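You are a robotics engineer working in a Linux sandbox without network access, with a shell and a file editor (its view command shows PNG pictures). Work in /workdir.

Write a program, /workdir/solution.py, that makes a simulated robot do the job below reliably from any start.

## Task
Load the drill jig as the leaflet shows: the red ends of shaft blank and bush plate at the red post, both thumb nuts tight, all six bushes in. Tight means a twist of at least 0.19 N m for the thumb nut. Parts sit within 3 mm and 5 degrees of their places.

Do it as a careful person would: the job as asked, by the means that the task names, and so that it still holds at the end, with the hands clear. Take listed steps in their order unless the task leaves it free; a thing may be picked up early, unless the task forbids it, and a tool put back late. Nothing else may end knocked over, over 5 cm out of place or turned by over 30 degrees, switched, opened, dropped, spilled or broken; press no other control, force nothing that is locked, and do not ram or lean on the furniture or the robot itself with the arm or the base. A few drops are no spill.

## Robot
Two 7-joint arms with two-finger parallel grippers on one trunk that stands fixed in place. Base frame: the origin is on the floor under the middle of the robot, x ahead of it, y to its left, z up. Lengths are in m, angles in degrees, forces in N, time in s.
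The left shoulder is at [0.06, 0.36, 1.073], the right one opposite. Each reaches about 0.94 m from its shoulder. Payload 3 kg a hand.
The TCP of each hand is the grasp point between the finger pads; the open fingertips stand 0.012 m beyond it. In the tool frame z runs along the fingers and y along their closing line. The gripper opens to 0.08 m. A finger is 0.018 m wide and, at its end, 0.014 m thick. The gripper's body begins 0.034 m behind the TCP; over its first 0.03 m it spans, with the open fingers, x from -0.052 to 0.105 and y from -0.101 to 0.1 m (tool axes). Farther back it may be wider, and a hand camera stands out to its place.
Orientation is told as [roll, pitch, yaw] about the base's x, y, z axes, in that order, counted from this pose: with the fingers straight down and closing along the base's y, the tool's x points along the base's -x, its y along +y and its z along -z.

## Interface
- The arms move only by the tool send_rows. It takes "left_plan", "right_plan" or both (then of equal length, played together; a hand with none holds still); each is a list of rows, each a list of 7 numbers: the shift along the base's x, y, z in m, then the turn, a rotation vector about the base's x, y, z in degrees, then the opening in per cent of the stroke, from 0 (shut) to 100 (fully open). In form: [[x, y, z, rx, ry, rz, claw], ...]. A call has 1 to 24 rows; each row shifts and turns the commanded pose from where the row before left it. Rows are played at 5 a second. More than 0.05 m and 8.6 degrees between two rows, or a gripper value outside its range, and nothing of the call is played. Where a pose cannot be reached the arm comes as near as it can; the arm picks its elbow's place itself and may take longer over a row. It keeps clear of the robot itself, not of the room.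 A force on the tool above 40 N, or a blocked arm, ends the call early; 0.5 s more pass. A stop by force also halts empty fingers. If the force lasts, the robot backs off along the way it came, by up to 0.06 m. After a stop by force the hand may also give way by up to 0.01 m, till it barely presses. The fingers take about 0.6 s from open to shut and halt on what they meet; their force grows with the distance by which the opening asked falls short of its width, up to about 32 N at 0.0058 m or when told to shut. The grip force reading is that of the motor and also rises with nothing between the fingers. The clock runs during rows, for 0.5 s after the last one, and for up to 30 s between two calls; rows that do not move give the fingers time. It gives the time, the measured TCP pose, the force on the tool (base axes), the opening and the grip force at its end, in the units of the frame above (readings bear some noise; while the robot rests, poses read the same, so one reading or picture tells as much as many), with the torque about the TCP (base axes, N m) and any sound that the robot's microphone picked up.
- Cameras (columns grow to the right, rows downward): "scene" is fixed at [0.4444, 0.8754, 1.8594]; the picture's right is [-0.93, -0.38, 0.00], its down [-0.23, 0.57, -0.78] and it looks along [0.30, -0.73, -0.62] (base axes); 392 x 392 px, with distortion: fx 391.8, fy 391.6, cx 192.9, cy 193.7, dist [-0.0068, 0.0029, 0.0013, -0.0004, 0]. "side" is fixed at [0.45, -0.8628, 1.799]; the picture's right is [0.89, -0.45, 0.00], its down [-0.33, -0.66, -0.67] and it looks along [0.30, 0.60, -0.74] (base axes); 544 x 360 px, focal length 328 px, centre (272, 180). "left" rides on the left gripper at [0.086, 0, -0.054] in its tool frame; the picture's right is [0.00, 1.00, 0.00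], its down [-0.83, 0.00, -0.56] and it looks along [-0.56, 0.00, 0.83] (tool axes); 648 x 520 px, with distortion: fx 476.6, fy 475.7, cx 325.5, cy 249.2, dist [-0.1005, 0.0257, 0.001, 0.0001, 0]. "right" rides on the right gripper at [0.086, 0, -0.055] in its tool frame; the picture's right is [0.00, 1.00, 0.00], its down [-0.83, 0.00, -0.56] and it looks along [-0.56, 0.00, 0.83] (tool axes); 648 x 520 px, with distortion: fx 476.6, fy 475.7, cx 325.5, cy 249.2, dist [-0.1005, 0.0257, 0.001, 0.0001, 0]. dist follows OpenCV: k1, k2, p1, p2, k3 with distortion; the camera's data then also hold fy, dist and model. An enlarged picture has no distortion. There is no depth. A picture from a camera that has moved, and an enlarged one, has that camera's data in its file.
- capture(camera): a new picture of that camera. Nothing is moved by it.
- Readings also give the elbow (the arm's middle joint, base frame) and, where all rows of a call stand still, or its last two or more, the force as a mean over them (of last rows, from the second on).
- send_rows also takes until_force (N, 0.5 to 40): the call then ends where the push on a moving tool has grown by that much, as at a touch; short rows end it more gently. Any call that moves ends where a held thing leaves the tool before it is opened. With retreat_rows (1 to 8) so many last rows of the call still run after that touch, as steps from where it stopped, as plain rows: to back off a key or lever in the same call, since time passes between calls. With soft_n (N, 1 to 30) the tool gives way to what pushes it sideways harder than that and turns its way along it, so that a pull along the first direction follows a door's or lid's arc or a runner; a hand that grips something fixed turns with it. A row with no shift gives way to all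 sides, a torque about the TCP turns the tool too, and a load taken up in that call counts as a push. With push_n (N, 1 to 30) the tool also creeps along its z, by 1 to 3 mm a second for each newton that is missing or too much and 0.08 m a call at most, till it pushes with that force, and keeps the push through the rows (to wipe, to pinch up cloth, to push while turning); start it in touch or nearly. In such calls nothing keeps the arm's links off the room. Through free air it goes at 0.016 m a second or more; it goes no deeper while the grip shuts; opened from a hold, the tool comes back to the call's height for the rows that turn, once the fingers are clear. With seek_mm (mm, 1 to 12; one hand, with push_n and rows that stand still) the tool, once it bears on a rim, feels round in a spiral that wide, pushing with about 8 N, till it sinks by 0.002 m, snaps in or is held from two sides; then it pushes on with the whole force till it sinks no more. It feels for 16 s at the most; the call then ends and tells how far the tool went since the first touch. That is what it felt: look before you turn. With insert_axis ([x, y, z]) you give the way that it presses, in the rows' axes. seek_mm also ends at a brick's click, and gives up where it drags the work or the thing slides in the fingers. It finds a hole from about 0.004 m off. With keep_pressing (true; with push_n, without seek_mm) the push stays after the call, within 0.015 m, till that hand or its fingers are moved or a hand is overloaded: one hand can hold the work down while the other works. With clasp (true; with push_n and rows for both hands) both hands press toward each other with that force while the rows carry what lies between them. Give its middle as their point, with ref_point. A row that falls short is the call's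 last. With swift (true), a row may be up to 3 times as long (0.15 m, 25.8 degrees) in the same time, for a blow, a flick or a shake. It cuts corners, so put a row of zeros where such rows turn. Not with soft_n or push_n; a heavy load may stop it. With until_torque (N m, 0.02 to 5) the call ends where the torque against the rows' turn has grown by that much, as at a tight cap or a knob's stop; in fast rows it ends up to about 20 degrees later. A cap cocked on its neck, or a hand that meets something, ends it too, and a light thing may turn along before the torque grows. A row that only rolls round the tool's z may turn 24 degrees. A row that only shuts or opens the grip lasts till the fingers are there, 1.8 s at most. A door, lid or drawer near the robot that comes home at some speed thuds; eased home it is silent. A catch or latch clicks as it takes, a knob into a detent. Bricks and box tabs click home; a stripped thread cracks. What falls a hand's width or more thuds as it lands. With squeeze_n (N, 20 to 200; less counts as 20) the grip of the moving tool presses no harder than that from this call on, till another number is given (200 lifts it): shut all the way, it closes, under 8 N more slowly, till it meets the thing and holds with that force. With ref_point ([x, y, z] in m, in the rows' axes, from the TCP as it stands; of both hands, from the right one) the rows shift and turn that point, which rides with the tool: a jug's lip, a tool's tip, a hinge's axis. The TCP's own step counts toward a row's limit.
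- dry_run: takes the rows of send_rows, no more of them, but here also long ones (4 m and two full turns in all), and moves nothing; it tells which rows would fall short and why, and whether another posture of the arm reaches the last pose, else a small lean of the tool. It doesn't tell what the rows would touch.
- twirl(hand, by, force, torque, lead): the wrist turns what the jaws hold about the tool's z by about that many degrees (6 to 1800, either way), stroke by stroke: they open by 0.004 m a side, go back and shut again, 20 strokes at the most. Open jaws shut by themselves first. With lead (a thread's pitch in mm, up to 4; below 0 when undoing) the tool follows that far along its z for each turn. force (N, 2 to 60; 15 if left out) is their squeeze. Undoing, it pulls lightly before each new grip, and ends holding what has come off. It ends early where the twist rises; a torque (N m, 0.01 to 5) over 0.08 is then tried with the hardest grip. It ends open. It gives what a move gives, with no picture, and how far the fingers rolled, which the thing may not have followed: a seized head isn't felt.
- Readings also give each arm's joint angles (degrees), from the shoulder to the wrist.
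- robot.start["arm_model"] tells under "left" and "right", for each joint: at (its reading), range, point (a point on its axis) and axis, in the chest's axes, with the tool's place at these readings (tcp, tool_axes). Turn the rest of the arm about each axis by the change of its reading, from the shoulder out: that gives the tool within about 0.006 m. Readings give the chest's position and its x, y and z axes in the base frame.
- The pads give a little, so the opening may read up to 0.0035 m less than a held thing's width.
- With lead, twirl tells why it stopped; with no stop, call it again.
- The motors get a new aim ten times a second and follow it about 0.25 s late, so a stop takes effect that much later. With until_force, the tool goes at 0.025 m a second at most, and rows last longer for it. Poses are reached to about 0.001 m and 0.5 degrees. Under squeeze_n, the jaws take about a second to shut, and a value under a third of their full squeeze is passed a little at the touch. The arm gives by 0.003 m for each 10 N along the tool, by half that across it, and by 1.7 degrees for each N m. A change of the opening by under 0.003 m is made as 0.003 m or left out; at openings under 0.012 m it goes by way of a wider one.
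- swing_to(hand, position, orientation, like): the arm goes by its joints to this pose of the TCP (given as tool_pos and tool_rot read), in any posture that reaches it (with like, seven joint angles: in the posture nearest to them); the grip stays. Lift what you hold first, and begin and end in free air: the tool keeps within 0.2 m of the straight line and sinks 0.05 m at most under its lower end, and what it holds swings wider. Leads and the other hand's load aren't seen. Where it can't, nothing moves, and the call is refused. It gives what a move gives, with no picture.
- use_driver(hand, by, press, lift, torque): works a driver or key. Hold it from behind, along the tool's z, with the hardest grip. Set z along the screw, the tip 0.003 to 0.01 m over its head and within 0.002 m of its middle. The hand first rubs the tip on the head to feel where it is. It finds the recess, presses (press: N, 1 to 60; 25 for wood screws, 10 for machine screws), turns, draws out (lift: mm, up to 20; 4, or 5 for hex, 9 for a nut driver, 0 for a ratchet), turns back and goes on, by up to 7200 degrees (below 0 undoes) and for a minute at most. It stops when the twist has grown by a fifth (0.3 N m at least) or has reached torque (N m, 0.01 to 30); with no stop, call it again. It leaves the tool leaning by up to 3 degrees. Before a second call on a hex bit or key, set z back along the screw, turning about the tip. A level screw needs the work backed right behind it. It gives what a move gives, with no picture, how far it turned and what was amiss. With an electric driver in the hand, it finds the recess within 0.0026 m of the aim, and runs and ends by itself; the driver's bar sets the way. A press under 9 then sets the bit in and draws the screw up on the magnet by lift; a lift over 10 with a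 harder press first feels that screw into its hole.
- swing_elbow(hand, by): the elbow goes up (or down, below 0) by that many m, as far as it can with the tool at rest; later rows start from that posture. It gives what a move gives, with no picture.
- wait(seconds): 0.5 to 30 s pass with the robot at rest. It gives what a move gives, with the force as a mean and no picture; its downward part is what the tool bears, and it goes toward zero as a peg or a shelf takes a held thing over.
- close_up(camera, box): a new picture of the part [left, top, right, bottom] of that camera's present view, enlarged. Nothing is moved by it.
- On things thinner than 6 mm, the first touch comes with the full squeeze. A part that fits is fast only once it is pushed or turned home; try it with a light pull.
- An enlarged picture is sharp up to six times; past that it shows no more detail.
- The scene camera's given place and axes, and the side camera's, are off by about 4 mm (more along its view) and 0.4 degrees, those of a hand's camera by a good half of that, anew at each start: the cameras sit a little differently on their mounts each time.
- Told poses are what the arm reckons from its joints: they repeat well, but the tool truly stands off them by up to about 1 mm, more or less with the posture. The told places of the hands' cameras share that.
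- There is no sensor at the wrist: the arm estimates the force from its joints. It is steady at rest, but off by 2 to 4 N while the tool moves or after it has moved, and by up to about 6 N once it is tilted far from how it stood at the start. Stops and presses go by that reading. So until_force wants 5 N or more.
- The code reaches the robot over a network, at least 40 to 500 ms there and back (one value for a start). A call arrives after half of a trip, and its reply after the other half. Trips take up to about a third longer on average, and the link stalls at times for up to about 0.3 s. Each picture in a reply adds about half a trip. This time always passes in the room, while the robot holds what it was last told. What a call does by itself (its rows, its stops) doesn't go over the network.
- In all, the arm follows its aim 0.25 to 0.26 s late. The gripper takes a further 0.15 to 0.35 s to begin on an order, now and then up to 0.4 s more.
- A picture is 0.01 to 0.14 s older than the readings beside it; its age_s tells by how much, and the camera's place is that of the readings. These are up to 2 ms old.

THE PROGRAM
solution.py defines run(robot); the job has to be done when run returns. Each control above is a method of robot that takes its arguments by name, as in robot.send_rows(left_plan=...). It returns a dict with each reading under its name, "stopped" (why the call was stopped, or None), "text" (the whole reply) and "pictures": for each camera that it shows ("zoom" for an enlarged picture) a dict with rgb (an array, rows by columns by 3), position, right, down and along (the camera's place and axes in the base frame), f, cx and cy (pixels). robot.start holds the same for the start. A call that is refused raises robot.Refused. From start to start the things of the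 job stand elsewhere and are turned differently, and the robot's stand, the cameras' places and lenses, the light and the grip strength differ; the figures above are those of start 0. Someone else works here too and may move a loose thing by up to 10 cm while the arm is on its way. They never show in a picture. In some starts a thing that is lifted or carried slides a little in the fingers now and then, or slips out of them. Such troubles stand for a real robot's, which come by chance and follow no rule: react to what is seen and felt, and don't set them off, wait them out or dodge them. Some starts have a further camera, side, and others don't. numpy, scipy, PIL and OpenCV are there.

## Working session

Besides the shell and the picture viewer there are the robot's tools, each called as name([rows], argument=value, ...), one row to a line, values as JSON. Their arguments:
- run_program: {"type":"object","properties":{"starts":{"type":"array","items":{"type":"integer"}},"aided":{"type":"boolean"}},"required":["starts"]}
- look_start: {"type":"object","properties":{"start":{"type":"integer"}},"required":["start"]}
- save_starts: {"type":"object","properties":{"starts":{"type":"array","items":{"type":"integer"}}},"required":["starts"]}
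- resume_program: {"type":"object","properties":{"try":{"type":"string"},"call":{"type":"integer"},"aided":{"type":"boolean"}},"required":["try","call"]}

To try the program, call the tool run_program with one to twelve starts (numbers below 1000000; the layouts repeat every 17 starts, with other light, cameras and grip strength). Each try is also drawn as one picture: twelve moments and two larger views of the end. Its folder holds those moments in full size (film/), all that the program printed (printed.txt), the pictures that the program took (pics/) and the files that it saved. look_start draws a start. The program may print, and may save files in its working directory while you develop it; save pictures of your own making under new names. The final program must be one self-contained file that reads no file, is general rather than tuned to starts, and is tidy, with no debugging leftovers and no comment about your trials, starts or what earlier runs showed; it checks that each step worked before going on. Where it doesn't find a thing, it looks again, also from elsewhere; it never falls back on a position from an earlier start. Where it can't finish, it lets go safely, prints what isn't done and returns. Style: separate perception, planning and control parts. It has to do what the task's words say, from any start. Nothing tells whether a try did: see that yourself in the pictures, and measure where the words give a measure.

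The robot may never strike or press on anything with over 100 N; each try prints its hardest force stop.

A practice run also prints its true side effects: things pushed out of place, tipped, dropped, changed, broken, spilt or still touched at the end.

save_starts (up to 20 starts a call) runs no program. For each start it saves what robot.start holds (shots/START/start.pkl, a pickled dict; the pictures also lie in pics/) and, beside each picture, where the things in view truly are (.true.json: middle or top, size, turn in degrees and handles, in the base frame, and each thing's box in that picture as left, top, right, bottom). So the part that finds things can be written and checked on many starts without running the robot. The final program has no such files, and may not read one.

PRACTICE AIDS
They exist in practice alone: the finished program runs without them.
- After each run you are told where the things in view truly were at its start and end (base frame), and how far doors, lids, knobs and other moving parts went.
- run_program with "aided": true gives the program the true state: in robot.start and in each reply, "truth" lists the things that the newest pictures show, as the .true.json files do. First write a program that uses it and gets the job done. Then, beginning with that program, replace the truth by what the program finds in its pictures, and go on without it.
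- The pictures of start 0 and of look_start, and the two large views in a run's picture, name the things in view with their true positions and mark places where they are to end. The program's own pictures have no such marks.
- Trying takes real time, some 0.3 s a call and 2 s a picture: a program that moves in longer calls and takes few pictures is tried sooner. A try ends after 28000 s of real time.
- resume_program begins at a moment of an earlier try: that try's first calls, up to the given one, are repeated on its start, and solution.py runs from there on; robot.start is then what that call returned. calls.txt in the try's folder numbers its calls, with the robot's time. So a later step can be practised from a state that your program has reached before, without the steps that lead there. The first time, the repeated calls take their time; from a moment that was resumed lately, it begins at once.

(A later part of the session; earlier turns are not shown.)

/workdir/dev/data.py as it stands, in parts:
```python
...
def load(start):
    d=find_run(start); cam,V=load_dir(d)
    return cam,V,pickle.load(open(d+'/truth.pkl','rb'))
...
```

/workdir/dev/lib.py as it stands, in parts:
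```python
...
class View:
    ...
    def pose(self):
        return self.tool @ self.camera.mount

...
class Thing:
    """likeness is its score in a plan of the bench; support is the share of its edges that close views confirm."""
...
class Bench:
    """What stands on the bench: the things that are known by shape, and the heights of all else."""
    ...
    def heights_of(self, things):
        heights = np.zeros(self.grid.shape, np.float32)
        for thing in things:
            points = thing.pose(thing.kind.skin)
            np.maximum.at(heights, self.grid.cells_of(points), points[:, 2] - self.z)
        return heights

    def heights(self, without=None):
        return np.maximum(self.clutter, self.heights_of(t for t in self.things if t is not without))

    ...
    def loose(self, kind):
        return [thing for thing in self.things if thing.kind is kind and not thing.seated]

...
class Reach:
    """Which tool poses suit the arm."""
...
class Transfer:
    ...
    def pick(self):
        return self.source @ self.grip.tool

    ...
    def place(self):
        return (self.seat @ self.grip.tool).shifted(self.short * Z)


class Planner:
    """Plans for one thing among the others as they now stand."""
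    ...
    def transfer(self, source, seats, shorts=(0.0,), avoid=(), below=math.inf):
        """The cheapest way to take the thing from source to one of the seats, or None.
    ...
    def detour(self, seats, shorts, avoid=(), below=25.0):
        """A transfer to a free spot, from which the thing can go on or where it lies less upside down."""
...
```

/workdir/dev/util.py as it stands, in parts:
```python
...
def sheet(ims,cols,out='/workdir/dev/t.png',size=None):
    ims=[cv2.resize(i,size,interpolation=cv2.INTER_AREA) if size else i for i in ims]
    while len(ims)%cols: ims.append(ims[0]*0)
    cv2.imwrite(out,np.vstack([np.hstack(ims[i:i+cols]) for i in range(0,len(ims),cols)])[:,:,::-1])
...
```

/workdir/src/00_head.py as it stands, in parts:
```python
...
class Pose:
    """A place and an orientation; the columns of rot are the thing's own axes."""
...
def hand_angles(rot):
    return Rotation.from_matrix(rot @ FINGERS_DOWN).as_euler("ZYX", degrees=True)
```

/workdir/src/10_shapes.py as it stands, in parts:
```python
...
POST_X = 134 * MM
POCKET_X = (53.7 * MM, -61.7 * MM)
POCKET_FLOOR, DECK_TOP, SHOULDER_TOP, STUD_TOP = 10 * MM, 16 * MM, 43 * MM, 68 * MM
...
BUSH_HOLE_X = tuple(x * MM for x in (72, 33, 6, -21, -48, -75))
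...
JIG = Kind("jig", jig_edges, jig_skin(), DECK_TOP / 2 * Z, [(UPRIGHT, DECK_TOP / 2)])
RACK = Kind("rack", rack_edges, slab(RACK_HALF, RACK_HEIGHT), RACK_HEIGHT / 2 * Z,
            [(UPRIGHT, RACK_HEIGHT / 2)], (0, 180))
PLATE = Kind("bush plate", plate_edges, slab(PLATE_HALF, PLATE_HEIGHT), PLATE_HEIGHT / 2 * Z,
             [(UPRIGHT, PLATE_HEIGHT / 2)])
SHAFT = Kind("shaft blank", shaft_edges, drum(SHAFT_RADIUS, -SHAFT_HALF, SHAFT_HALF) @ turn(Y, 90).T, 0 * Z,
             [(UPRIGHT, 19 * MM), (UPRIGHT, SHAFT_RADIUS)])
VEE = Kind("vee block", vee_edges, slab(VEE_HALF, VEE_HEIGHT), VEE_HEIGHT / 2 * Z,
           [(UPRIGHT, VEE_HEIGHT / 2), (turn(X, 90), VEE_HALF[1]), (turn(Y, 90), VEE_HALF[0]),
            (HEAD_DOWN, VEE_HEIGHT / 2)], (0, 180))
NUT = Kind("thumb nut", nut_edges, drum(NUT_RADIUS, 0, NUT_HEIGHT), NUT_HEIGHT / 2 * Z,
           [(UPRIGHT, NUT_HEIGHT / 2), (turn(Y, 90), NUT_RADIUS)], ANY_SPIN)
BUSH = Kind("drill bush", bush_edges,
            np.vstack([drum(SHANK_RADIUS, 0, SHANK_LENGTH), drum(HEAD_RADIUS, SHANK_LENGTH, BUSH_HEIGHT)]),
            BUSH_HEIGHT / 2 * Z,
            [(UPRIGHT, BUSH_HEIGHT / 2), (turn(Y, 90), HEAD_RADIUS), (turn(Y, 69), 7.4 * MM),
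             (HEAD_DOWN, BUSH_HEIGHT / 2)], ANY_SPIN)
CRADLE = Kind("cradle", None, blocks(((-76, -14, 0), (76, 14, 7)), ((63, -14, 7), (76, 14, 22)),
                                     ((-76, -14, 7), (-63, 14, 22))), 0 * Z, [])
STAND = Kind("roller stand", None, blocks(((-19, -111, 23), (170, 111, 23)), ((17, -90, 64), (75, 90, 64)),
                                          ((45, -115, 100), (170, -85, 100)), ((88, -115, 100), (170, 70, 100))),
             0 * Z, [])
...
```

```bash
cd /workdir && cat src/40_bench.py src/50_plan.py src/60_arm.py
```

```text
class Bench:
    """What stands on the bench: the things that are known by shape, and the heights of all else."""

    def __init__(self, jig, z):
        self.jig, self.z = jig, z
        self.grid = Grid(jig.middle - [0.28, 0.44, 0], jig.middle + [0.24, 0.5, 0])
        self.things = [jig]
        self.clutter = np.zeros(self.grid.shape, np.float32)
        self.area = np.ones(self.grid.shape, bool)

    def heights_of(self, things):
        heights = np.zeros(self.grid.shape, np.float32)
        for thing in things:
            points = thing.pose(thing.kind.skin)
            np.maximum.at(heights, self.grid.cells_of(points), points[:, 2] - self.z)
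        return heights

    def heights(self, without=None):
        return np.maximum(self.clutter, self.heights_of(t for t in self.things if t is not without))

    def outline(self, things, margin):
        return grown(self.heights_of(things), margin) > 0

    def erase_from_clutter(self, things):
        self.clutter[self.outline(things, 6 * MM)] = 0
        lone = ndimage.grey_opening(self.clutter, size=(5, 5))
        np.copyto(self.clutter, lone, where=self.outline(things, 14 * MM))

    def loose(self, kind):
        return [thing for thing in self.things if thing.kind is kind and not thing.seated]

    def floor_under(self, place):
        """The height of the bench, the rack or the jig at a place."""
        floors = self.heights_of(t for t in self.things if t.kind in (JIG, RACK, STAND) or t.kind is PLATE)
        return self.z + floors[self.grid.cells_of(place)]

    def note_candidates(self, kind, views, grid=None):
        """Add the unexplained places that look like this kind of thing; a close look has to confirm them."""
        others = [t for t in self.things if t.kind is not RACK and t.kind is not kind or t.seated]
        taken = self.outline(others, 3 * MM) | (ndimage.grey_opening(self.clutter, size=(15, 15)) > 50 * MM)
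        for pose, score in match_pattern(kind, views, grid or self.grid, self.z, 40 if kind is BUSH else 8):
            cell = self.grid.cells_of(pose.pos)
            known = any(norm((t.middle - pose.pos)[:2]) < 12 * MM for t in self.things if t.kind is kind)
            if self.area[cell] and not known and not (taken[cell] and kind in SMALL_KINDS):
                self.things.append(Thing(kind, self.first_guess(kind, pose), likeness=score))

    def first_guess(self, kind, pose):
        rise = kind.rests[0][1] - kind.middle[2]
        in_rack = kind is BUSH and self.floor_under(pose.pos) > self.z + 10 * MM
        return pose.shifted((rise + in_rack * (RACK_HEIGHT - SHANK_LENGTH)) * Z)

    def ways_to_rest(self, thing):
        """Lists of poses that a thing seen roughly here may have, the likelier lists first."""
        kind, place = thing.kind, np.array([*thing.middle[:2], self.z])
        if kind not in SMALL_KINDS:
            for _, height in kind.rests:
                yield [Pose(place + (height - kind.middle[2]) * Z, turn(Z, heading(thing.pose.axis(0))))]
            return
        floor = self.floor_under(place)
        if kind is BUSH and floor > self.z + 10 * MM:
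            yield [Pose([*place[:2], floor - SHANK_LENGTH])]
        for rest in kind.rests:
            yield resting_poses(kind, rest, np.array([*place[:2], floor]))

    def recognise(self, thing, views):
        """The best fit of a thing to close views of it, or None if it isn't there."""
        best = None
        for poses in self.ways_to_rest(thing):
            fits = [fit_thing(thing.kind, views, pose) for pose in poses]
            best = max(fits + [best] * (best is not None), key=lambda fit: fit.support)
            if best.support > 0.88:
                break
        return best if best.support > LEAST_SUPPORT else None


# ======================================================================================
# Planning: grips, clearance and reach
# ======================================================================================

ROOM_TO_PICK, ROOM_TO_LET_GO = 4 * MM, 2.5 * MM
MARGINS = ((12 * MM, 0.5), (8 * MM, 1.5), (4 * MM, 4.0), (2 * MM, 14.0), (0.0, math.inf))


def hand_body():
    """Points on the palm, the camera and the wrist, in the tool's axes."""
    palm = blocks(((-20, -101, -95), (20, 101, -34.5)), step=6 * MM)
    palm[:, 0] *= np.interp(palm[:, 2], (-90 * MM, -34.5 * MM), (1.6, 1.0))
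    lens = block((-13 * MM, -13 * MM, -25 * MM), (13 * MM, 13 * MM, 0), 5 * MM) @ turn(Y, -34).T
    rest = blocks(((-53, -16, -80), (-29, 16, -45)), ((25, -13, -90), (80, 13, -63)), step=6 * MM)
    return np.vstack([palm, lens + [84 * MM, 0, -56 * MM], rest, drum(45 * MM, -0.2, -0.105, 12 * MM)])


HAND_BODY = hand_body()


def finger_skin(gap):
    return np.vstack([block(*box, 3.5 * MM) for box in finger_boxes(gap)])


@dataclass(eq=False)
class Grip:
    """A way to hold a thing: the tool's pose in the thing's axes, and the width between the pads."""
    tool: Pose
    width: float
    cost: float


def round_grips(radius, z0, z1):
    """Grips across a round wall that reaches from z0 to z1."""
    wall = np.linspace(z0, z1, 20)[:, None] * Z
    tilts = [0] + [side * tilt for tilt in (12, 21, 30, 38, 45) for side in (1, -1)] + [-52, -60]
    for tilt, up, aside in product(tilts, np.arange(-3.5, 7, 1.5), (0, 3, -3, 6, -6, 8.5, -8.5)):
        tool = Pose([aside * MM, 0, z1 + up * MM], hand_rot(0, tilt))
        x, _, z = tool.local(wall).T / MM
        held = ((np.abs(x) < 8.5) & (z < 11.5) & (z > -7)).mean() * (z1 - z0) / MM
        if held > 4.4:
            cost = 0.25 * max(8 - held, 0) ** 2 + abs(tilt) / 15 + abs(aside) / 4 + 0.1 * abs(up - 2.5)
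            yield Grip(tool, 2 * radius, cost)


def vee_grips():
    for yaw, half, cost in ((0, VEE_HALF[1], 0), (90, VEE_HALF[0], 2)):
        for tilt, back, aside in product(range(-180, 180, 5), (8, 11, 14, 17), (0, 5, -5)):
            rot = hand_rot(yaw, tilt)
            tool = Pose(VEE.middle - rot @ [aside * MM, 0, back * MM], rot)
            shallow = 0.05 * (back - 10) ** 2
            yield Grip(tool, 2 * half, cost + shallow + abs(aside) / 4 + min(abs(tilt) / 3, 12))


def bar_grips(heights_mm, width):
    for yaw, along, (index, height) in product((0, 180), (0, 12, -12, 24, -24), enumerate(heights_mm)):
        yield Grip(Pose([along * MM, 0, height * MM], hand_rot(yaw)), width, abs(along) / 12 + index)


def by_cost(grips):
    return sorted(grips, key=lambda grip: grip.cost)


GRIPS = {
    VEE: by_cost(vee_grips()),
    SHAFT: by_cost(bar_grips((4, 8.5), 2 * SHAFT_RADIUS)),
    PLATE: by_cost(bar_grips((14.5,), 2 * PLATE_HALF[1])),
    NUT: by_cost(round_grips(NUT_RADIUS, 1 * MM, NUT_HEIGHT - 1 * MM)),
    BUSH: by_cost(round_grips(HEAD_RADIUS, SHANK_LENGTH + 0.7 * MM, BUSH_HEIGHT - 0.7 * MM)),
}


class Reach:
    """Which tool poses suit the arm."""

    WRIST_BACK, WRIST_ASIDE, WRIST_RADIUS = 0.207, 0.088, 0.07

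    def __init__(self, shoulder):
        self.shoulder = shoulder

    def wrist(self, tool):
        """Where the forearm ends."""
        behind = tool([0, 0, -self.WRIST_BACK])
        inward = self.shoulder - behind
        return behind + self.WRIST_ASIDE * unit(inward - (inward @ tool.axis(2)) * tool.axis(2))

    def middle_yaw(self, tool):
        """The yaw at which the last joint is in the middle of its range."""
        return heading(tool.pos - self.shoulder) + 45

    def cost(self, tool):
        stretch = norm(self.wrist(tool) - self.shoulder)
        twist = abs(wrap(heading(np.cross(tool.axis(1), Z)) - self.middle_yaw(tool)))
        if not 0.2 < stretch < 0.703 or twist > 158:
            return math.inf
        return max(stretch - 0.66, 0) / (10 * MM) + max(twist - 135, 0) / 10

    def view_of(self, camera, point, yaw, tilt, distance):
        """A tool pose that shows point, as near to this yaw and tilt as the arm can do."""
        ways = product(range(-180, 180, 15), (0, 12, -12, 24))
        poses = [(camera.tool_to_see(point, hand_rot(yaw + more_yaw, tilt + more_tilt), distance),
                  abs(more_yaw) / 60 + abs(more_tilt) / 4) for more_yaw, more_tilt in ways]
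        pose, _ = min(poses, key=lambda way: way[1] + self.cost(way[0]))
        return pose if self.cost(pose) < math.inf else None


@dataclass(eq=False)
class Transfer:
    """A thing's way from where it lies to a seat; both poses are spun to suit the grip."""
    grip: Grip
    source: Pose
    seat: Pose
    seat_index: int
    short: float
    cost: float

    @property
    def pick(self):
        return self.source @ self.grip.tool

    @property
    def place(self):
        return (self.seat @ self.grip.tool).shifted(self.short * Z)


class Planner:
    """Plans for one thing among the others as they now stand."""

    def __init__(self, bench, reach, thing=None):
        self.bench, self.reach, self.thing = bench, reach, thing
        heights = bench.heights(without=thing)
        self.tops = [bench.z + grown(heights, margin) for margin, _ in MARGINS]

    def headroom(self, points):
        """For each margin, how far the lowest of these points is over what lies under it."""
        cells = self.bench.grid.cells_of(points)
        return np.array([(points[:, 2] - tops[cells]).min() for tops in self.tops])

    def cost_of(self, tool, fingers):
        """How awkward a tool pose is; infinite if it is out of reach or touches something."""
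        if abs(tool.rot[2, 1]) > 0.1 or tool.rot[2, 2] > -0.45 or self.reach.cost(tool) == math.inf:
            return math.inf
        cost = self.reach.cost(tool)
        for skin, least in ((fingers, [0.9 * MM] * 5), (HAND_BODY, np.array([8, 6, 4, 2.5, 1.5]) * MM)):
            tight = self.headroom(tool(skin)) < least
            cost += sum(penalty for (_, penalty), is_tight in zip(MARGINS, tight) if is_tight)
            if cost == math.inf:
                return cost
        forearm = self.headroom(self.reach.wrist(tool)[None])[0] - self.reach.WRIST_RADIUS
        return cost if forearm > 0 else math.inf

    def transfer(self, source, seats, shorts=(0.0,), avoid=(), below=math.inf):
        """The cheapest way to take the thing from source to one of the seats, or None.

        seats are poses with a cost each. shorts: how far over its seat the thing may be let go.
        avoid: tool poses that have failed before.
        """
        kind, best = self.thing.kind, None
        spins = [Pose(0 * Z, turn(Z, spin)) for spin in kind.spins]

        def options(poses, grip, room):
            fingers = finger_skin(grip.width + 2 * room)
            for pose, lift, cost, index in poses:
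                tool = (pose @ grip.tool).shifted(lift * Z)
                cost += self.cost_of(tool, fingers) + 10 * sum(are_alike(tool, other) for other in avoid)
                if cost < math.inf:
                    yield cost, heading(tool.axis(1)), pose, lift, index

        sources = [(source @ spin, 0.0, 0.0, 0) for spin in spins]
        goals = [(seat @ spin, short, cost + short / MM, index)
                 for index, (seat, cost) in enumerate(seats) for spin in spins[::1] for short in shorts]
        for grip in GRIPS[kind]:
            if grip.cost >= below:
                break
            picks = list(options(sources, grip, ROOM_TO_PICK))
            allowed = below - grip.cost - min([pick[0] for pick in picks], default=math.inf)
            places = list(options([goal for goal in goals if goal[2] < allowed], grip, ROOM_TO_LET_GO))
            for pick, place in product(picks, places):
                cost = grip.cost + pick[0] + place[0] + abs(wrap(pick[1] - place[1])) / 360
                if cost < below:
                    below, best = cost, Transfer(grip, pick[2], place[2], place[4], place[3], cost)
        return best

    def free_spots(self, count=4):
        """Places on the bench that have the most room round them."""
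        bench, spots = self.bench, []
        room = ndimage.distance_transform_edt((self.tops[-1] < bench.z + 3 * MM) & bench.area) * CELL
        away = np.linalg.norm(bench.grid.places - self.thing.middle[:2], axis=2)
        merit = np.minimum(room, 0.08) - 0.03 * away
        while len(spots) < count:
            place = bench.grid.places[np.unravel_index(merit.argmax(), merit.shape)]
            merit[np.linalg.norm(bench.grid.places - place, axis=2) < 0.06] = -1
            spots.append(np.array([*place, bench.z]))
        return spots

    def detour(self, seats, shorts, avoid=(), below=25.0):
        """A transfer to a free spot, from which the thing can go on or where it lies less upside down."""
        kind, now = self.thing.kind, self.thing.pose.rot[2, 2]
        for rest in sorted(kind.rests, key=lambda rest: abs(rest[0][2, 2] - now)):
            for spot in self.free_spots():
                ways = []
                for pose in resting_poses(kind, rest, spot):
                    first = self.transfer(self.thing.pose, [(pose, 0.0)], (1 * MM,), avoid, below)
                    onward = first and self.transfer(pose, seats, shorts, below=below)
                    if onward or first and pose.rot[2, 2] > now + 0.7:
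                        ways.append((first.cost + (onward.cost if onward else below), first))
                if ways:
                    return min(ways, key=lambda way: way[0])[1]
        return None

    def lowest_safe_height(self, tools, skin, margin=12 * MM):
        """The least height of the tool at which a skin clears everything at all of these poses."""
        return max(tool.pos[2] - self.headroom(tool(skin))[0] for tool in tools) + margin


def are_alike(a, b):
    return norm(a.pos - b.pos) < 8 * MM and norm(turn_vector(a.rot @ b.rot.T)) < 25
# ======================================================================================
# Control: the arm
# ======================================================================================

STROKE = 80 * MM
ROW_TIME, MOST_ROWS = 0.2, 24


class Arm:
    """One arm: its last readings, the pose it was last told, and straight moves from there."""

    def __init__(self, robot, side):
        self.robot, self.side = robot, side
        self.read(robot.start)
        self.aim = self.pose
        self.opening = min(self.gap, STROKE)
        self.shoulder = np.array(robot.start["chest position"]) + robot.start["arm_model"][side]["point"][0]

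    def read(self, reply):
        rot = Rotation.from_euler("xyz", reply[self.side + "_tool_rot"], degrees=True).as_matrix()
        self.pose = Pose(reply[self.side + "_tool_pos"], rot @ FINGERS_DOWN)
        self.gap = reply[self.side + "_finger_gap"]
        self.force = np.array(reply[self.side + "_contact_force"])
        self.torque = np.array(reply[self.side + "_wrist_torque"])
        self.joints = np.array(reply[self.side + "_joint angles"])
        self.stopped, self.text = reply["stopped"], reply["text"]

    def take_over(self, reply):
        """After a call that moved the arm by itself, go on from where it now stands."""
        self.read(reply)
        self.aim = self.pose

    def working_yaw(self, pose, yaw):
        """That yaw, give or take full turns, at which the wrist's last joint is in its range."""
        middle = heading(pose.pos - self.shoulder) + 45
        return middle + wrap(yaw - middle)

    def rows_to(self, goals, speed, turn_speed):
        """Rows through the goal poses, easing in and out of each leg."""
        rows, at = [], self.aim
        yaw = heading(at.pos - self.shoulder) - self.joints[6]
        for goal in goals:
            first, last = hand_angles(at.rot), hand_angles(goal.rot)
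            first[0] = yaw + wrap(first[0] - yaw)
            near = abs(wrap(last[0] - first[0])) < 20
            yaw = last[0] = first[0] + wrap(last[0] - first[0]) if near else self.working_yaw(goal, last[0])
            start = at.pos
            seconds = max(norm(goal.pos - start) / speed, norm(last - first) / turn_speed)
            count = max(1, math.ceil(seconds / ROW_TIME))
            pace = np.ones(count) if count < 3 else np.array([0.3, 0.7] + [1] * (count - 2) + [0.7, 0.3])
            for share in np.cumsum(pace) / pace.sum():
                to = Pose(start + share * (goal.pos - start), hand_rot(*(first + share * (last - first))))
                rows.append([*(to.pos - at.pos), *turn_vector(to.rot @ at.rot.T)])
                at = to
        return rows

    def plan(self, rows):
        claw = float(np.clip(100 * self.opening / STROKE, 0, 100))
        return {self.side + "_plan": [[*map(float, row), claw] for row in rows]}

    def play(self, rows, **options):
        """Play rows; False if the robot ended them early."""
        for first in range(0, len(rows), MOST_ROWS):
            self.read(self.robot.send_rows(**self.plan(rows[first:first + MOST_ROWS]), **options))
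            if self.stopped:
                break
        return not self.stopped

    def move(self, *goals, speed=0.2, turn_speed=38.0, rest=1, **options):
        """Go through the goal poses; False if stopped on the way."""
        rows = self.rows_to(goals, speed, turn_speed)
        done = self.play(rows + [[0] * 6] * rest, **options)
        self.aim = goals[-1]
        off = norm(self.pose.pos - self.aim.pos), norm(turn_vector(self.pose.rot @ self.aim.rot.T))
        if not done or off[0] > 1.5 * MM or off[1] > 0.7:
            self.aim = self.pose
        return done

    def settle_at(self, goal, within=0.35 * MM, within_degrees=0.2, tries=4):
        """Work off what the joints' friction leaves between the tool and a goal close by."""
        for _ in range(tries):
            shift, spin = goal.pos - self.pose.pos, turn_vector(goal.rot @ self.pose.rot.T)
            if norm(shift[:2]) < within and abs(shift[2]) < 2 * within and norm(spin) < within_degrees:
                break
            gain = 1.0 if norm(shift) > 1.5 * MM else 0.6
            if not self.play([[*(gain * shift), *(gain * spin)], [0] * 6]):
                self.aim = self.pose
                return False
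        self.aim = goal
        return True

    def set_gap(self, gap, rows=2, **options):
        self.opening = gap
        return self.play([[0] * 6] * rows, **options)

    def wait(self, seconds=0.5):
        self.read(self.robot.wait(seconds=seconds))
```

```bash
cd /workdir && cat build.py dev/exp_base.py dev/exp3.py dev/exp4.py dev/exp5.py dev/data.py dev/util.py dev/p1.py
```

```text
import glob,sys
parts=[open(f).read() for f in sorted(glob.glob('/workdir/src/[0-9]*.py'))]
s=''.join(parts).rstrip()+'\n'
open('/workdir/dev/lib.py','w').write(s)
for f in sys.argv[1:]: s+='\n\n'+open(f).read()
open('/workdir/solution.py','w').write(s)
compile(s,'solution.py','exec')
import pickle
np.set_printoptions(precision=2,suppress=True,linewidth=160)
class Rig:
    def __init__(s,robot):
        s.robot=robot; s.arm=Arm(robot,'right'); s.left=Arm(robot,'left'); s.log=[]
        s.cam=None
        if 'right' in robot.start.get('pictures',{}): s.cam=Camera(robot.start['pictures']['right'],s.arm.pose)
        else: s.cam=Camera(robot.capture(camera='right')['pictures']['right'],s.arm.pose)
    def look(s,points=None,most=4,tag=''):
        if points is None: d=s.robot.capture(camera='right'); pic=d['pictures']['right']
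        else: d=s.robot.close_up(camera='right',box=s.cam.box_round(s.arm.pose,points,most)); pic=d['pictures']['zoom']
        s.truth=d.get('truth')
        s.log.append(dict(pos=s.arm.pose.pos,rot=s.arm.pose.rot,gap=s.arm.gap,tag=tag,told=(s.cam.told.pos,s.cam.told.rot),mount=(s.cam.mount.pos,s.cam.mount.rot))); pickle.dump(s.log,open('log.pkl','wb'))
        return View(pic,s.cam,s.arm.pose.pos,s.arm.gap)
    def see(s,point,yaw,tilt,dist,size=None,tag=''):
        s.arm.move(s.cam.tool_to_see(np.array(point),hand_rot(yaw,tilt),dist),rest=2)
        return s.look(None if size is None else np.array(point)+size*np.vstack([np.eye(3),-np.eye(3)]),tag=tag)
    def say(s,n):
        a=s.arm; print(n,a.pose.pos*1000,hand_angles(a.pose.rot),'F',a.force,'gap',round(a.gap*1000,1),a.stopped)
def show(b): return f'{b.pose.pos*1000} ang {Rotation.from_matrix(b.pose.rot).as_euler("ZYX",degrees=True)} sup {b.support:.2f}/{b.seen}'
def truth_of(robot,name):
    return [t for t in robot.start['truth'] if t['name']==name]
def calibrate(g,jig0,plate0):
    T=(jig0.pos+plate0.pos)/2+0.015*Z
    V=[g.see(T+dy*Y,y,t,d) for y,t,d,dy in ((0,34,.26,0),(-85,5,.22,-.07),(0,0,.22,.08),(90,5,.22,.08),(180,28,.24,-.07),(90,30,.22,-.08))]
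    jig=Body(jig_edges,jig0,[.01,.01,.01,0,0,3]); pl=Body(plate_edges,plate0,[.01,.01,.01,0,0,3])
    fit_bodies(V,[jig,pl],(6,5,4,3,2,1.2,.8,.5),calibrate=True); print(show(jig),show(pl),g.cam.mount.pos*1000)
    return jig.pose,pl.pose

def extra(a): return [l for l in a.text.split('\n') if not l.startswith(('left_','right_','t:','chest','right joints'))]
def reach(a,p):
    w=p.pos-0.207*p.axis(2)-a.shoulder; z=p.axis(2); al=w@z; side=norm(w-al*z)
    return math.hypot(al,side-0.088)
def run(robot):
    g=Rig(robot); a=g.arm
    vees=truth_of(robot,'vee block'); pt=truth_of(robot,'bush plate')[0]; sh=truth_of(robot,'shaft blank')[0]; nuts=truth_of(robot,'thumb nut'); bushes=truth_of(robot,'drill bush')
    g.left.move(Pose([0.38,0.45,1.2],hand_rot(0)))
    jig,plate=calibrate(g,Pose([sh['centre'][0]+.148,sh['centre'][1],0.8],turn(Z,-90)),Pose([*pt['centre'][:2],0.8],turn(Z,pt['yaw'])))
    def pick(grasp,gap):
        a.opening=gap; a.move(grasp.shifted(.06*Z)); a.move(grasp,speed=.05)
        a.set_gap(0,3); at=a.pose
        a.move(grasp.shifted(.085*Z),speed=.08); g.say('up'); return at
    def down(goal,above,force=8):
        a.move(goal.shifted(above*Z),speed=.04); a.settle_at(goal.shifted(above*Z)); print('  above',(a.pose.pos-goal.pos)*1000,a.force)
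        a.move(goal.shifted(-.003*Z),speed=.01,until_force=force); print('  down',(a.pose.pos-goal.pos)*1000,a.force,extra(a))
    def seek(goal,n=10):
        a.take_over(robot.send_rows(**a.plan([[0]*6]*3),push_n=n,seek_mm=4)); print('  seek',(a.pose.pos-goal.pos)*1000,extra(a))
    def tr(name): g.look(); print([(t['centre'],t['yaw'],t['tilt']) for t in g.truth if t['name']==name])
    for k,t in enumerate(vees):
        yaw=wrap(t['yaw'],180)
        v=g.see(t['centre'],yaw,10,0.17,0.035)
        b=Body(vee_edges,Pose([*t['centre'][:2],jig.pos[2]],turn(Z,yaw)),[.01,.01,.001,0,0,10]); fit_bodies([v],[b])
        hold=pick(Pose(b.pose([0,0,.026]),hand_rot(heading(b.pose.axis(0)))),.054).inverse()@b.pose
        goal=jig@Pose([POCKET_X[k],0,POCKET_FLOOR],turn(Z,180*k))@hold.inverse()
        a.move(goal.shifted(.06*Z)); down(goal,.009)
        if a.pose.pos[2]>goal.pos[2]+.002: seek(goal)
        a.set_gap(.05,3); a.move(goal.shifted(.06*Z),speed=.08)
    V=[g.see(np.array(sh['centre'])+dy*Y,0,20,0.2) for dy in (.07,-.07)]
    b=Body(shaft_edges,Pose(sh['centre'],turn(Z,90)),[.005,.005,.002,0,0,2]); fit_bodies(V,[b]); print(show(b))
    hold=pick(Pose(b.pose([0,0,.004]),hand_rot(heading(b.pose.axis(0))-180)),.03).inverse()@b.pose
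    g.look(tag='shaft')
    goal=jig@Pose([0,0,.0381])@hold.inverse()
    a.move(goal.shifted(.07*Z)); a.move(goal.shifted(.02*Z),speed=.06); g.look(tag='shaft'); down(goal,.006,5)
    a.set_gap(.03,3); a.move(goal.shifted(.06*Z),speed=.08); tr('shaft blank')
    hold=pick(Pose(plate([0,0,.014]),hand_rot(heading(plate.axis(0)))),.05).inverse()@plate
    goal=jig@Pose([0,0,SHOULDER_TOP])@hold.inverse()
    a.move(goal.shifted(.045*Z),rest=2); v=g.look(tag='plate')
    b=Body(plate_edges,a.pose@hold,[.003,.003,.003,2,2,2]); fit_bodies([v],[b]); h=v.tool.inverse()@b.pose; print('held',(h.pos-hold.pos)*1000,turn_vector(h.rot@hold.rot.T),b.support,b.seen)
    down(goal,.030,12)
    if a.pose.pos[2]>goal.pos[2]+.003: seek(goal,15)
    a.set_gap(.05,3); a.move(goal.shifted(.06*Z),speed=.08); tr('bush plate')
    for k,t in enumerate(nuts):
        v=g.see(t['centre'],0,20,0.17,0.03)
        b=Body(nut_edges,Pose([*t['centre'][:2],jig.pos[2]]),[.01,.01,.001,0,0,0]); fit_bodies([v],[b]); print(show(b))
        hold=pick(Pose(b.pose([0,0,.015]),hand_rot(0)),.044).inverse()@b.pose
        goal=jig@Pose([POST_X*(1 if t['centre'][1]<-.25 else -1),0,STUD_TOP],turn(Z,90+90))@hold.inverse()
        a.move(goal.shifted(.02*Z),rest=2); g.look(tag='nut'); down(goal,.004,6); g.look(tag='nut'); tr('thumb nut')
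        for i in range(4):
            a.take_over(robot.twirl(hand='right',by=1800,force=15,torque=0.3,lead=1.25)); print('  twirl',(a.pose.pos-goal.pos)*1000,hand_angles(a.pose.rot),a.gap,a.text.split()[1],extra(a)); tr('thumb nut')
            if i>0 and abs(a.pose.pos[2]-z)<.0007: break
            z=a.pose.pos[2]
        a.set_gap(.044,3); a.move(Pose(goal.pos+.06*Z,a.pose.rot),speed=.08)
    for k,t in enumerate(bushes[:3]):
        v=g.see(t['centre'],0,25,0.16,0.02)
        b=Body(bush_edges,Pose(np.array(t['centre'])-.01*Z),[.005,.005,.001,0,0,0]); fit_bodies([v],[b]); print(show(b))
        hold=pick(Pose(b.pose([0,0,.023]),hand_rot(0)),.03).inverse()@b.pose
        goal=jig@Pose([BUSH_HOLE_X[k],0,SHOULDER_TOP+.002],turn(Z,90+90))@hold.inverse()
        a.move(Pose(goal.pos+.05*Z,a.pose.rot)); a.move(goal.shifted(.02*Z),rest=2); g.look(tag='bush')
        down(goal.shifted(k*0.7*MM*X),.013,8)
        if a.pose.pos[2]>goal.pos[2]+.002: seek(goal)
        a.set_gap(.03,3); a.move(goal.shifted(.05*Z),speed=.08); tr('drill bush')
def run(robot):
    g=Rig(robot); a=g.arm
    g.left.move(Pose([0.38,0.45,1.2],hand_rot(0)),speed=.24)
    T={}
    def note():
        for t in g.truth: T[(t['name'],tuple(t['centre']))]=t
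    g.see([0.58,-0.27,0.8],0,22,0.52,tag='over'); note()
    sh=[t for t in T.values() if t['name']=='shaft blank'][0]
    J=np.array([sh['centre'][0]+.148,sh['centre'][1],0.81])
    for dx,dy,yaw,tilt,d in ((-.04,-.22,0,22,.32),(-.04,-.10,90,5,.26),(-.02,-.20,180,10,.30),(-.05,0,180,34,.30),(0,.24,180,18,.30),(-.04,.07,90,10,.24),(-.04,.06,0,0,.26),(-.03,.26,0,0,.30),(-.04,.31,-65,25,.30),(-.04,.20,-65,34,.30),(-.04,-.08,-85,5,.24)):
        P=J+[dx,dy,0]; goal=g.cam.tool_to_see(P,hand_rot(yaw,tilt),d)
        g.see(P,yaw,tilt,d,tag='survey'); note()
        if norm(a.pose.pos-goal.pos)>.002 or a.stopped: print('short',dx,dy,round(reach(a,goal),3),norm(a.pose.pos-goal.pos),a.joints,a.stopped)
    things=sorted([t for t in T.values() if t['name'] in('drill bush','vee block','thumb nut')],key=lambda t:t['centre'][1])
    for k,(yaw,tilt) in enumerate(((-65,34),(20,0))):
        for t in things[::-1 if k else 1]:
            goal=g.cam.tool_to_see(np.array(t['centre']),hand_rot(yaw,tilt),.2)
            g.see(t['centre'],yaw,tilt,.2,.025 if t['name']!='vee block' else .035,tag=t)
            if norm(a.pose.pos-goal.pos)>.002 or a.stopped: print('short',t['centre'],round(reach(a,goal),3),norm(a.pose.pos-goal.pos),a.joints,a.stopped)
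    pickle.dump(list(T.values()),open('truth.pkl','wb'))
def run(robot):
    g=Rig(robot); a=g.arm
    g.left.move(Pose([0.38,0.45,1.2],hand_rot(0)),speed=.24)
    def go(p,**o):
        a.play(a.rows_to([p],.2,38)+[[0]*6]*2,**o); a.aim=p
        print('goal',p.pos*1000,hand_angles(p.rot),'reach',round(reach(a,p),3),'err',(a.pose.pos-p.pos)*1000,turn_vector(a.pose.rot@p.rot.T),a.joints,extra(a))
    A=Pose([.6,-.1,1.0],hand_rot(0))
    go(A)
    B=Pose([.80,.08,1.0],hand_rot(0))
    r=robot.dry_run(**a.plan([[*(B.pos-A.pos),0,0,0]])); print({k:v for k,v in r.items() if k!='pictures'})
    r=robot.dry_run(**a.plan([[.01,0,0,0,0,0]])); print({k:v for k,v in r.items() if k!='pictures'})
    go(B); go(A)
    go(B)
    r=robot.swing_to(hand='right',position=[float(v) for v in A.pos],orientation=[0,0,0],like=[float(j) for j in a.joints]); a.take_over(r); print('swing',a.pose.pos*1000,a.joints,extra(a)); a.aim=A
    go(A.shifted(.02*X))
    for yaw in (-60,-85,-100,-60,90,200,225,240,180):
        p=Pose(A.pos,hand_rot(yaw)); 
        cur=hand_angles(a.aim.rot)[0]; 
        try: last
        except: last=0
        n=math.ceil(abs(yaw-last)/8); a.play([[*((p.pos-a.aim.pos)/n),0,0,(yaw-last)/n]]*n+[[0]*6]*2); a.aim=p; last=yaw
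        print(yaw,(a.pose.pos-p.pos)*1000,turn_vector(a.pose.rot@p.rot.T),a.joints,extra(a))
    for pos,yaw,t in (((.75,.09,.93),200,30),((.75,.09,.93),170,45),((.6,-.25,.93),180,60),((.6,-.25,.93),90,45),((.6,-.25,.93),90,-45),((.6,-.25,.93),0,-45),((.6,-.25,.93),0,45),((.5,0,.93),0,45),((.5,0,.93),-60,45),((.5,0,.93),120,45),((.42,-.3,.93),180,45),((.42,-.3,.93),0,45)):
        go(Pose(pos,hand_rot(yaw,t)))
    print(robot.start['arm_model']['right'])
import glob,pickle,numpy as np
from lib import *
import geo
from util import start_camera
def find_run(start):
    return sorted(glob.glob(f'/workdir/runs/0[01][019]_start{start}'))[-1]
def load_dir(d):
    log=pickle.load(open(d+'/log.pkl','rb'))
    fs=sorted(f for f in glob.glob(d+'/pics/*.png') if not f.split('/')[-1].startswith('000_'))
    fs.sort(key=lambda f:int(f.split('/')[-1].split('_')[0])); fs=fs[-len(log):]
    cam=start_camera(0); cam.told=Pose(*log[0]['told']); cam.mount=Pose(*log[0]['told'])
    cam.lens=geo.loadf(d+'/pics/000_right.png')
    V=[View(geo.loadf(f),cam,l['pos'],l['gap']) for f,l in zip(fs,log)]
    for v,l in zip(V,log): v.tag=l['tag']; v.log=l
    return cam,V
def load(start):
    d=find_run(start); cam,V=load_dir(d)
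    return cam,V,pickle.load(open(d+'/truth.pkl','rb'))
STARTS=list(range(17,34))
def calibrated(s):
    cam,V,T=load(s); c=pickle.load(open('/workdir/dev/cal.pkl','rb'))[s]; cam.mount=Pose(*c[0])
    return cam,V,T,Pose(*c[1]),Pose(*c[2])
import pickle,glob,json,sys
import numpy as np, cv2
from lib import *
import geo
np.set_printoptions(precision=2,suppress=True,linewidth=160)
def tool_of(p,r): return Pose(p,Rotation.from_euler('xyz',r,degrees=True).as_matrix()@FINGERS_DOWN)
def start_camera(s,side='right'):
    d=pickle.load(open(f'/workdir/shots/{s}/start.pkl','rb'))
    return Camera(d['pictures'][side],tool_of(d[side+'_tool_pos'],d[side+'_tool_rot']))
def draw(view,bodies,scale=1,colors=((255,255,0),(0,255,255),(255,0,255))):
    im=cv2.resize(view.lens['rgb'],None,fx=scale,fy=scale,interpolation=cv2.INTER_CUBIC)
    for k,b in enumerate(bodies):
        P,T=b.edges_in(view)
        for u in (view.project(P)+0.5)*scale-0.5: cv2.circle(im,(int(round(u[0]*16)),int(round(u[1]*16))),14,colors[k%len(colors)],-1,cv2.LINE_AA,4)
    return im
def sheet(ims,cols,out='/workdir/dev/t.png',size=None):
    ims=[cv2.resize(i,size,interpolation=cv2.INTER_AREA) if size else i for i in ims]
    while len(ims)%cols: ims.append(ims[0]*0)
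    cv2.imwrite(out,np.vstack([np.hstack(ims[i:i+cols]) for i in range(0,len(ims),cols)])[:,:,::-1])
def show(b): return f'{b.pose.pos*1000} ang {Rotation.from_matrix(b.pose.rot).as_euler("ZYX",degrees=True)} sup {b.support:.2f}/{b.seen}'
def run_views(run,mount=None):
    d=geo.rundir(run); log=pickle.load(open(d+'/log.pkl','rb'))
    fs=sorted(f for f in glob.glob(d+'/pics/*.png') if not f.split('/')[-1].startswith('000_'))
    fs.sort(key=lambda f:int(f.split('/')[-1].split('_')[0]))
    fs=fs[-len(log):]
    cam=start_camera(int(d.split('start')[-1])%17); cam.told=Pose(*log[0]['told']); cam.mount=Pose(*log[-1]['mount'])
    for f in glob.glob(d+'/pics/000_right.png'): cam.lens=geo.loadf(f)
    V=[View(geo.loadf(f),cam,l['pos'],l['gap']) for f,l in zip(fs,log)]
    for v,l in zip(V,log): v.tag=l['tag']; v.log=l
    return cam,V
def rectify(view,pose,z,x0,x1,y0,y1,res,grid=None):
    xs=np.arange(x0,x1,res); ys=np.arange(y0,y1,res); A,B=np.meshgrid(xs,ys)
    im=sample(view.lens['rgb'],view.project(pose(np.stack([A,B,A*0+z],-1))))
    if grid:
        for u in np.arange(np.ceil(x0/grid)*grid,x1,grid):
            x=int(round((u-x0)/res)); im[::6,x:x+1]=(255,255,0); cv2.putText(im,str(int(round(u*1000))),(x-10,10),0,0.35,(255,255,0),1)
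        for v in np.arange(np.ceil(y0/grid)*grid,y1,grid):
            y=int(round((v-y0)/res)); im[y:y+1,::6]=(255,255,0); cv2.putText(im,str(int(round(v*1000))),(0,y+4),0,0.35,(255,255,0),1)
    return im
from util import *; import data,sys,time,pickle
def survey(s):
    cam,V,T,J,P=data.calibrated(s); S=V[:12]
    if s==20: J=fit_thing(JIG,S,Pose(J.pos+[.003,0,0],turn(Z,-90))).pose
    b=Bench(Thing(JIG,J,1,seated=True),J.pos[2]+.0006); b.clutter,b.area=carve_heights(S,b.grid,b.z)
    b.things.append(Thing(PLATE,P,1))
    for kind in (STAND,RACK,SHAFT):
        pose,_=match_pattern(kind,S,b.grid,b.z,1)[0]
        t=Thing(kind,pose) if kind is STAND else fit_thing(kind,S,b.first_guess(kind,pose)); b.things.append(t)
    b.things.append(Thing(CRADLE,Pose([*t.pose.pos[:2],b.z],t.pose.rot)))
    b.erase_from_clutter(b.things)
    for kind,n in ((VEE,2),(NUT,2),(BUSH,6)):
        b.note_candidates(kind,S); C=b.loose(kind); msg=''
        for c in C:
            b.things.remove(c)
            W=[v for v in V if isinstance(v.tag,dict) and norm(c.middle[:2]-v.tag['centre'][:2])<.01 and v.tag['name']==kind.name]
            r=b.recognise(c,W) if W else None
            if r: b.things.append(r); b.erase_from_clutter([r])
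            msg+=' %.2f:%s'%(c.likeness,'%d'%(r.support*100) if r else 'X' if W else '-')
        print(s,kind.name,msg[:150])
    return b
if __name__=='__main__':
    for s in map(int,sys.argv[1:]):
        b=survey(s); pickle.dump(dict(jig=(b.jig.pose.pos,b.jig.pose.rot),z=b.z,clutter=b.clutter,area=b.area,things=[(t.kind.name,t.pose.pos,t.pose.rot) for t in b.things[1:]]),open(f'bench{s}.pkl','wb'))
```

View /workdir/start0/pics/000_right.png

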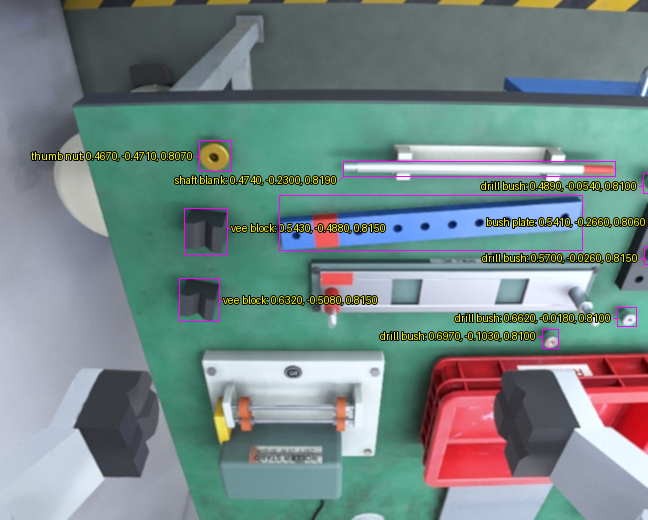

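View /workdir/start0/pics/000_scene.png

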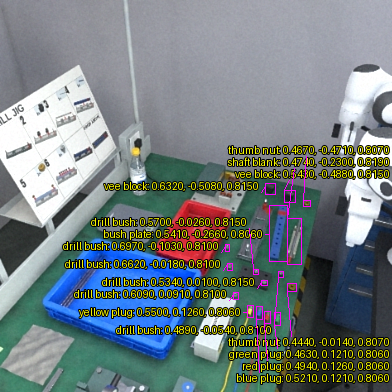

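```bash
cd /workdir && cat > dev/p2.py <<'EOF'
from util import *; import sys,time,pickle
KINDS={k.name:k for k in (JIG,RACK,PLATE,SHAFT,VEE,NUT,BUSH,CRADLE,STAND)}
def bench(s):
    d=pickle.load(open(f'/workdir/dev/bench{s}.pkl','rb'))
    b=Bench(Thing(JIG,Pose(*d['jig']),1,seated=True),d['z']); b.clutter=d['clutter']; b.area=d['area']
    b.things+=[Thing(KINDS[n],Pose(p,r),1) for n,p,r in d['things']]
    return b
R=Reach(np.array([.06,-.36,1.073]))
def desc(t):
    if t is None: return 'NONE'
    return 'c%.1f g%.1f seat%d sh%.0f pick %s place %s tool %s'%(t.cost,t.grip.cost,t.seat_index,t.short*1000,np.round(hand_angles(t.pick.rot)),np.round(hand_angles(t.place.rot)),np.round(t.grip.tool.pos*1000,1))
def run(s):
    b=bench(s); J=b.jig.pose
    for kind,seats,shorts in ((VEE,[Pose([x,0,POCKET_FLOOR]) for x in POCKET_X],(0,)),(SHAFT,[Pose([0,0,.0381])],(0,)),(PLATE,[Pose([0,0,SHOULDER_TOP])],(0,)),(NUT,[Pose([x,0,.055]) for x in (POST_X,-POST_X)],(0,)),(BUSH,[Pose([x,0,.045]) for x in BUSH_HOLE_X[::-1]],(0,.002,.004))):
        seats=[(J@p,0.3*i) for i,p in enumerate(seats)]
        for th in sorted(b.loose(kind),key=lambda t:t.pose.rot[2,2]):
            t0=time.time(); P=Planner(b,R,th); t=P.transfer(th.pose,seats,shorts,below=30)
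            msg=f'{s} {kind.name:11s} at {np.round((th.middle-J.pos)*1000)} up {th.pose.rot[2,2]:.2f} {desc(t)} {time.time()-t0:.1f}s'
            if t is None:
                t0=time.time(); d=P.detour(seats,shorts); msg+=f'\n     detour {desc(d)} {time.time()-t0:.1f}s'
                if d: 
                    th.pose=d.seat; t=P.transfer(th.pose,seats,shorts,below=30); msg+=f'\n     then {desc(t)}'
            if t is None or t.cost>float(sys.argv[1]) or time.time()-t0>3: print(msg)
            if t: th.pose=t.seat; th.seated=True; seats.pop(t.seat_index)
if __name__=='__main__':
    for s in map(int,sys.argv[2:]): run(s)
EOF
python3 build.py && cd dev && timeout 500 python3 p2.py 0 17 18
```

```text
17 vee block   at [ -79. -258.   16.] up 1.00 c4.7 g4.5 seat0 sh0 pick [-99.   0.   0.] place [180.   0.   0.] tool [ 0.  0. 32.] 0.1s
17 vee block   at [  10. -278.   16.] up 1.00 c5.0 g4.5 seat0 sh0 pick [-104.    0.    0.] place [180.   0.   0.] tool [ 0.  0. 32.] 0.1s
17 shaft blank at [-148.    0.   20.] up 1.00 c4.8 g1.0 seat0 sh0 pick [90.  0.  0.] place [-90.   0.   0.] tool [0.  0.  8.5] 0.0s
17 bush plate  at [-81. -36.   6.] up 1.00 c1.0 g0.0 seat0 sh0 pick [95.  0.  0.] place [90.  0.  0.] tool [ 0.   0.  14.5] 0.0s
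17 thumb nut   at [-155. -241.    8.] up 1.00 c0.5 g0.0 seat0 sh0 pick [120.   0.   0.] place [120.   0.   0.] tool [ 0.   0.  15.5] 0.1s
17 thumb nut   at [-178.  216.    8.] up 1.00 c1.3 g0.0 seat0 sh0 pick [90.  0.  0.] place [90.  0.  0.] tool [ 0.   0.  15.5] 0.3s
17 drill bush  at [ 75. 127.  11.] up 1.00 c24.2 g2.2 seat0 sh0 pick [-180.   12.    0.] place [180.  12.   0.] tool [-3.   0.  24.8] 3.5s
17 drill bush  at [-13. 321.  11.] up 1.00 c3.2 g2.1 seat1 sh0 pick [ 40. -12.   0.] place [ 40. -12.   0.] tool [ 0.   0.  24.8] 4.1s
17 drill bush  at [-88. 240.  16.] up 1.00 c1.1 g0.3 seat0 sh0 pick [90.  0.  0.] place [90.  0.  0.] tool [ 0.   0.  23.3] 0.3s
17 drill bush  at [-52. 204.  16.] up 1.00 c1.5 g0.3 seat1 sh0 pick [90.  0.  0.] place [90.  0.  0.] tool [ 0.   0.  23.3] 0.3s
17 drill bush  at [ 41. 212.  11.] up 1.00 c4.2 g2.1 seat1 sh0 pick [ 20. -12.   0.] place [ 70. -12.  -0.] tool [ 0.   0.  24.8] 3.8s
17 drill bush  at [-133.  177.   11.] up 1.00 c1.7 g0.3 seat0 sh0 pick [60.  0.  0.] place [80.  0.  0.] tool [ 0.   0.  23.3] 0.7s
18 vee block   at [ -57. -233.   16.] up 1.00 c0.2 g0.1 seat0 sh0 pick [52.  0.  0.] place [90.  0.  0.] tool [ 0.  0. 26.] 0.0s
18 vee block   at [  44. -249.   17.] up 1.00 c7.0 g4.5 seat0 sh0 pick [-94.   0.   0.] place [-180.    0.    0.] tool [ 0.  0. 32.] 0.2s
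18 shaft blank at [-148.   -0.   20.] up 1.00 c4.2 g1.0 seat0 sh0 pick [90.  0.  0.] place [-90.   0.   0.] tool [0.  0.  8.5] 0.0s
18 bush plate  at [-92.  11.   7.] up 1.00 c3.7 g0.0 seat0 sh0 pick [92.  0.  0.] place [-90.   0.   0.] tool [ 0.   0.  14.5] 0.0s
18 thumb nut   at [-182. -217.    8.] up 1.00 c0.5 g0.0 seat0 sh0 pick [50.  0.  0.] place [50.  0.  0.] tool [ 0.   0.  15.5] 0.1s
18 thumb nut   at [-181.  259.    8.] up 1.00 c2.3 g1.0 seat0 sh0 pick [90. 12.  0.] place [90. 12.  0.] tool [ 0.  0. 17.] 0.8s
18 drill bush  at [-32. 174.   8.] up 0.36 NONE 0.5s
     detour NONE 48.4s
18 drill bush  at [-51. 283.  11.] up 1.00 c0.3 g0.3 seat0 sh0 pick [90.  0.  0.] place [90.  0.  0.] tool [ 0.   0.  23.3] 0.3s
18 drill bush  at [ 60. 294.  11.] up 1.00 c12.3 g2.2 seat0 sh0 pick [170.  12.   0.] place [100.  12.   0.] tool [-3.   0.  24.8] 2.8s
18 drill bush  at [ 54. 240.  11.] up 1.00 c3.5 g2.1 seat0 sh0 pick [-170.   12.    0.] place [90. 12.  0.] tool [ 0.   0.  24.8] 2.3s
18 drill bush  at [-114.  240.   11.] up 1.00 c4.9 g1.8 seat0 sh0 pick [-180.    0.    0.] place [-80.   0.   0.] tool [ 6.   0.  23.3] 2.5s
18 drill bush  at [ 40. 187.  10.] up 1.00 c5.6 g2.2 seat0 sh0 pick [ 20. -12.   0.] place [-80. -12.   0.] tool [ 3.   0.  24.8] 3.1s
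```

```bash
cd /workdir/dev && cat > v14.py <<'EOF'
from p2 import *
ims=[]
for s in map(int,sys.argv[1:]):
    b=bench(s); h=b.heights()
    im=cv2.applyColorMap(np.clip(h/0.08*255,0,255).astype(np.uint8),cv2.COLORMAP_TURBO)[...,::-1].copy()
    im[h==0]=(30,30,30); im[~b.area]=(0,0,0)
    k=b.heights_of(b.things)>0
    im[k]=im[k]*0.6+100
    im=cv2.resize(im[::-1,::-1],None,fx=2,fy=2,interpolation=cv2.INTER_NEAREST)
    cv2.putText(im,str(s),(5,20),0,0.7,(255,255,255),2); ims.append(im)
sheet(ims,2)
EOF
python3 v14.py 17 18 20 21 30 31
```

```text
(no output)
```

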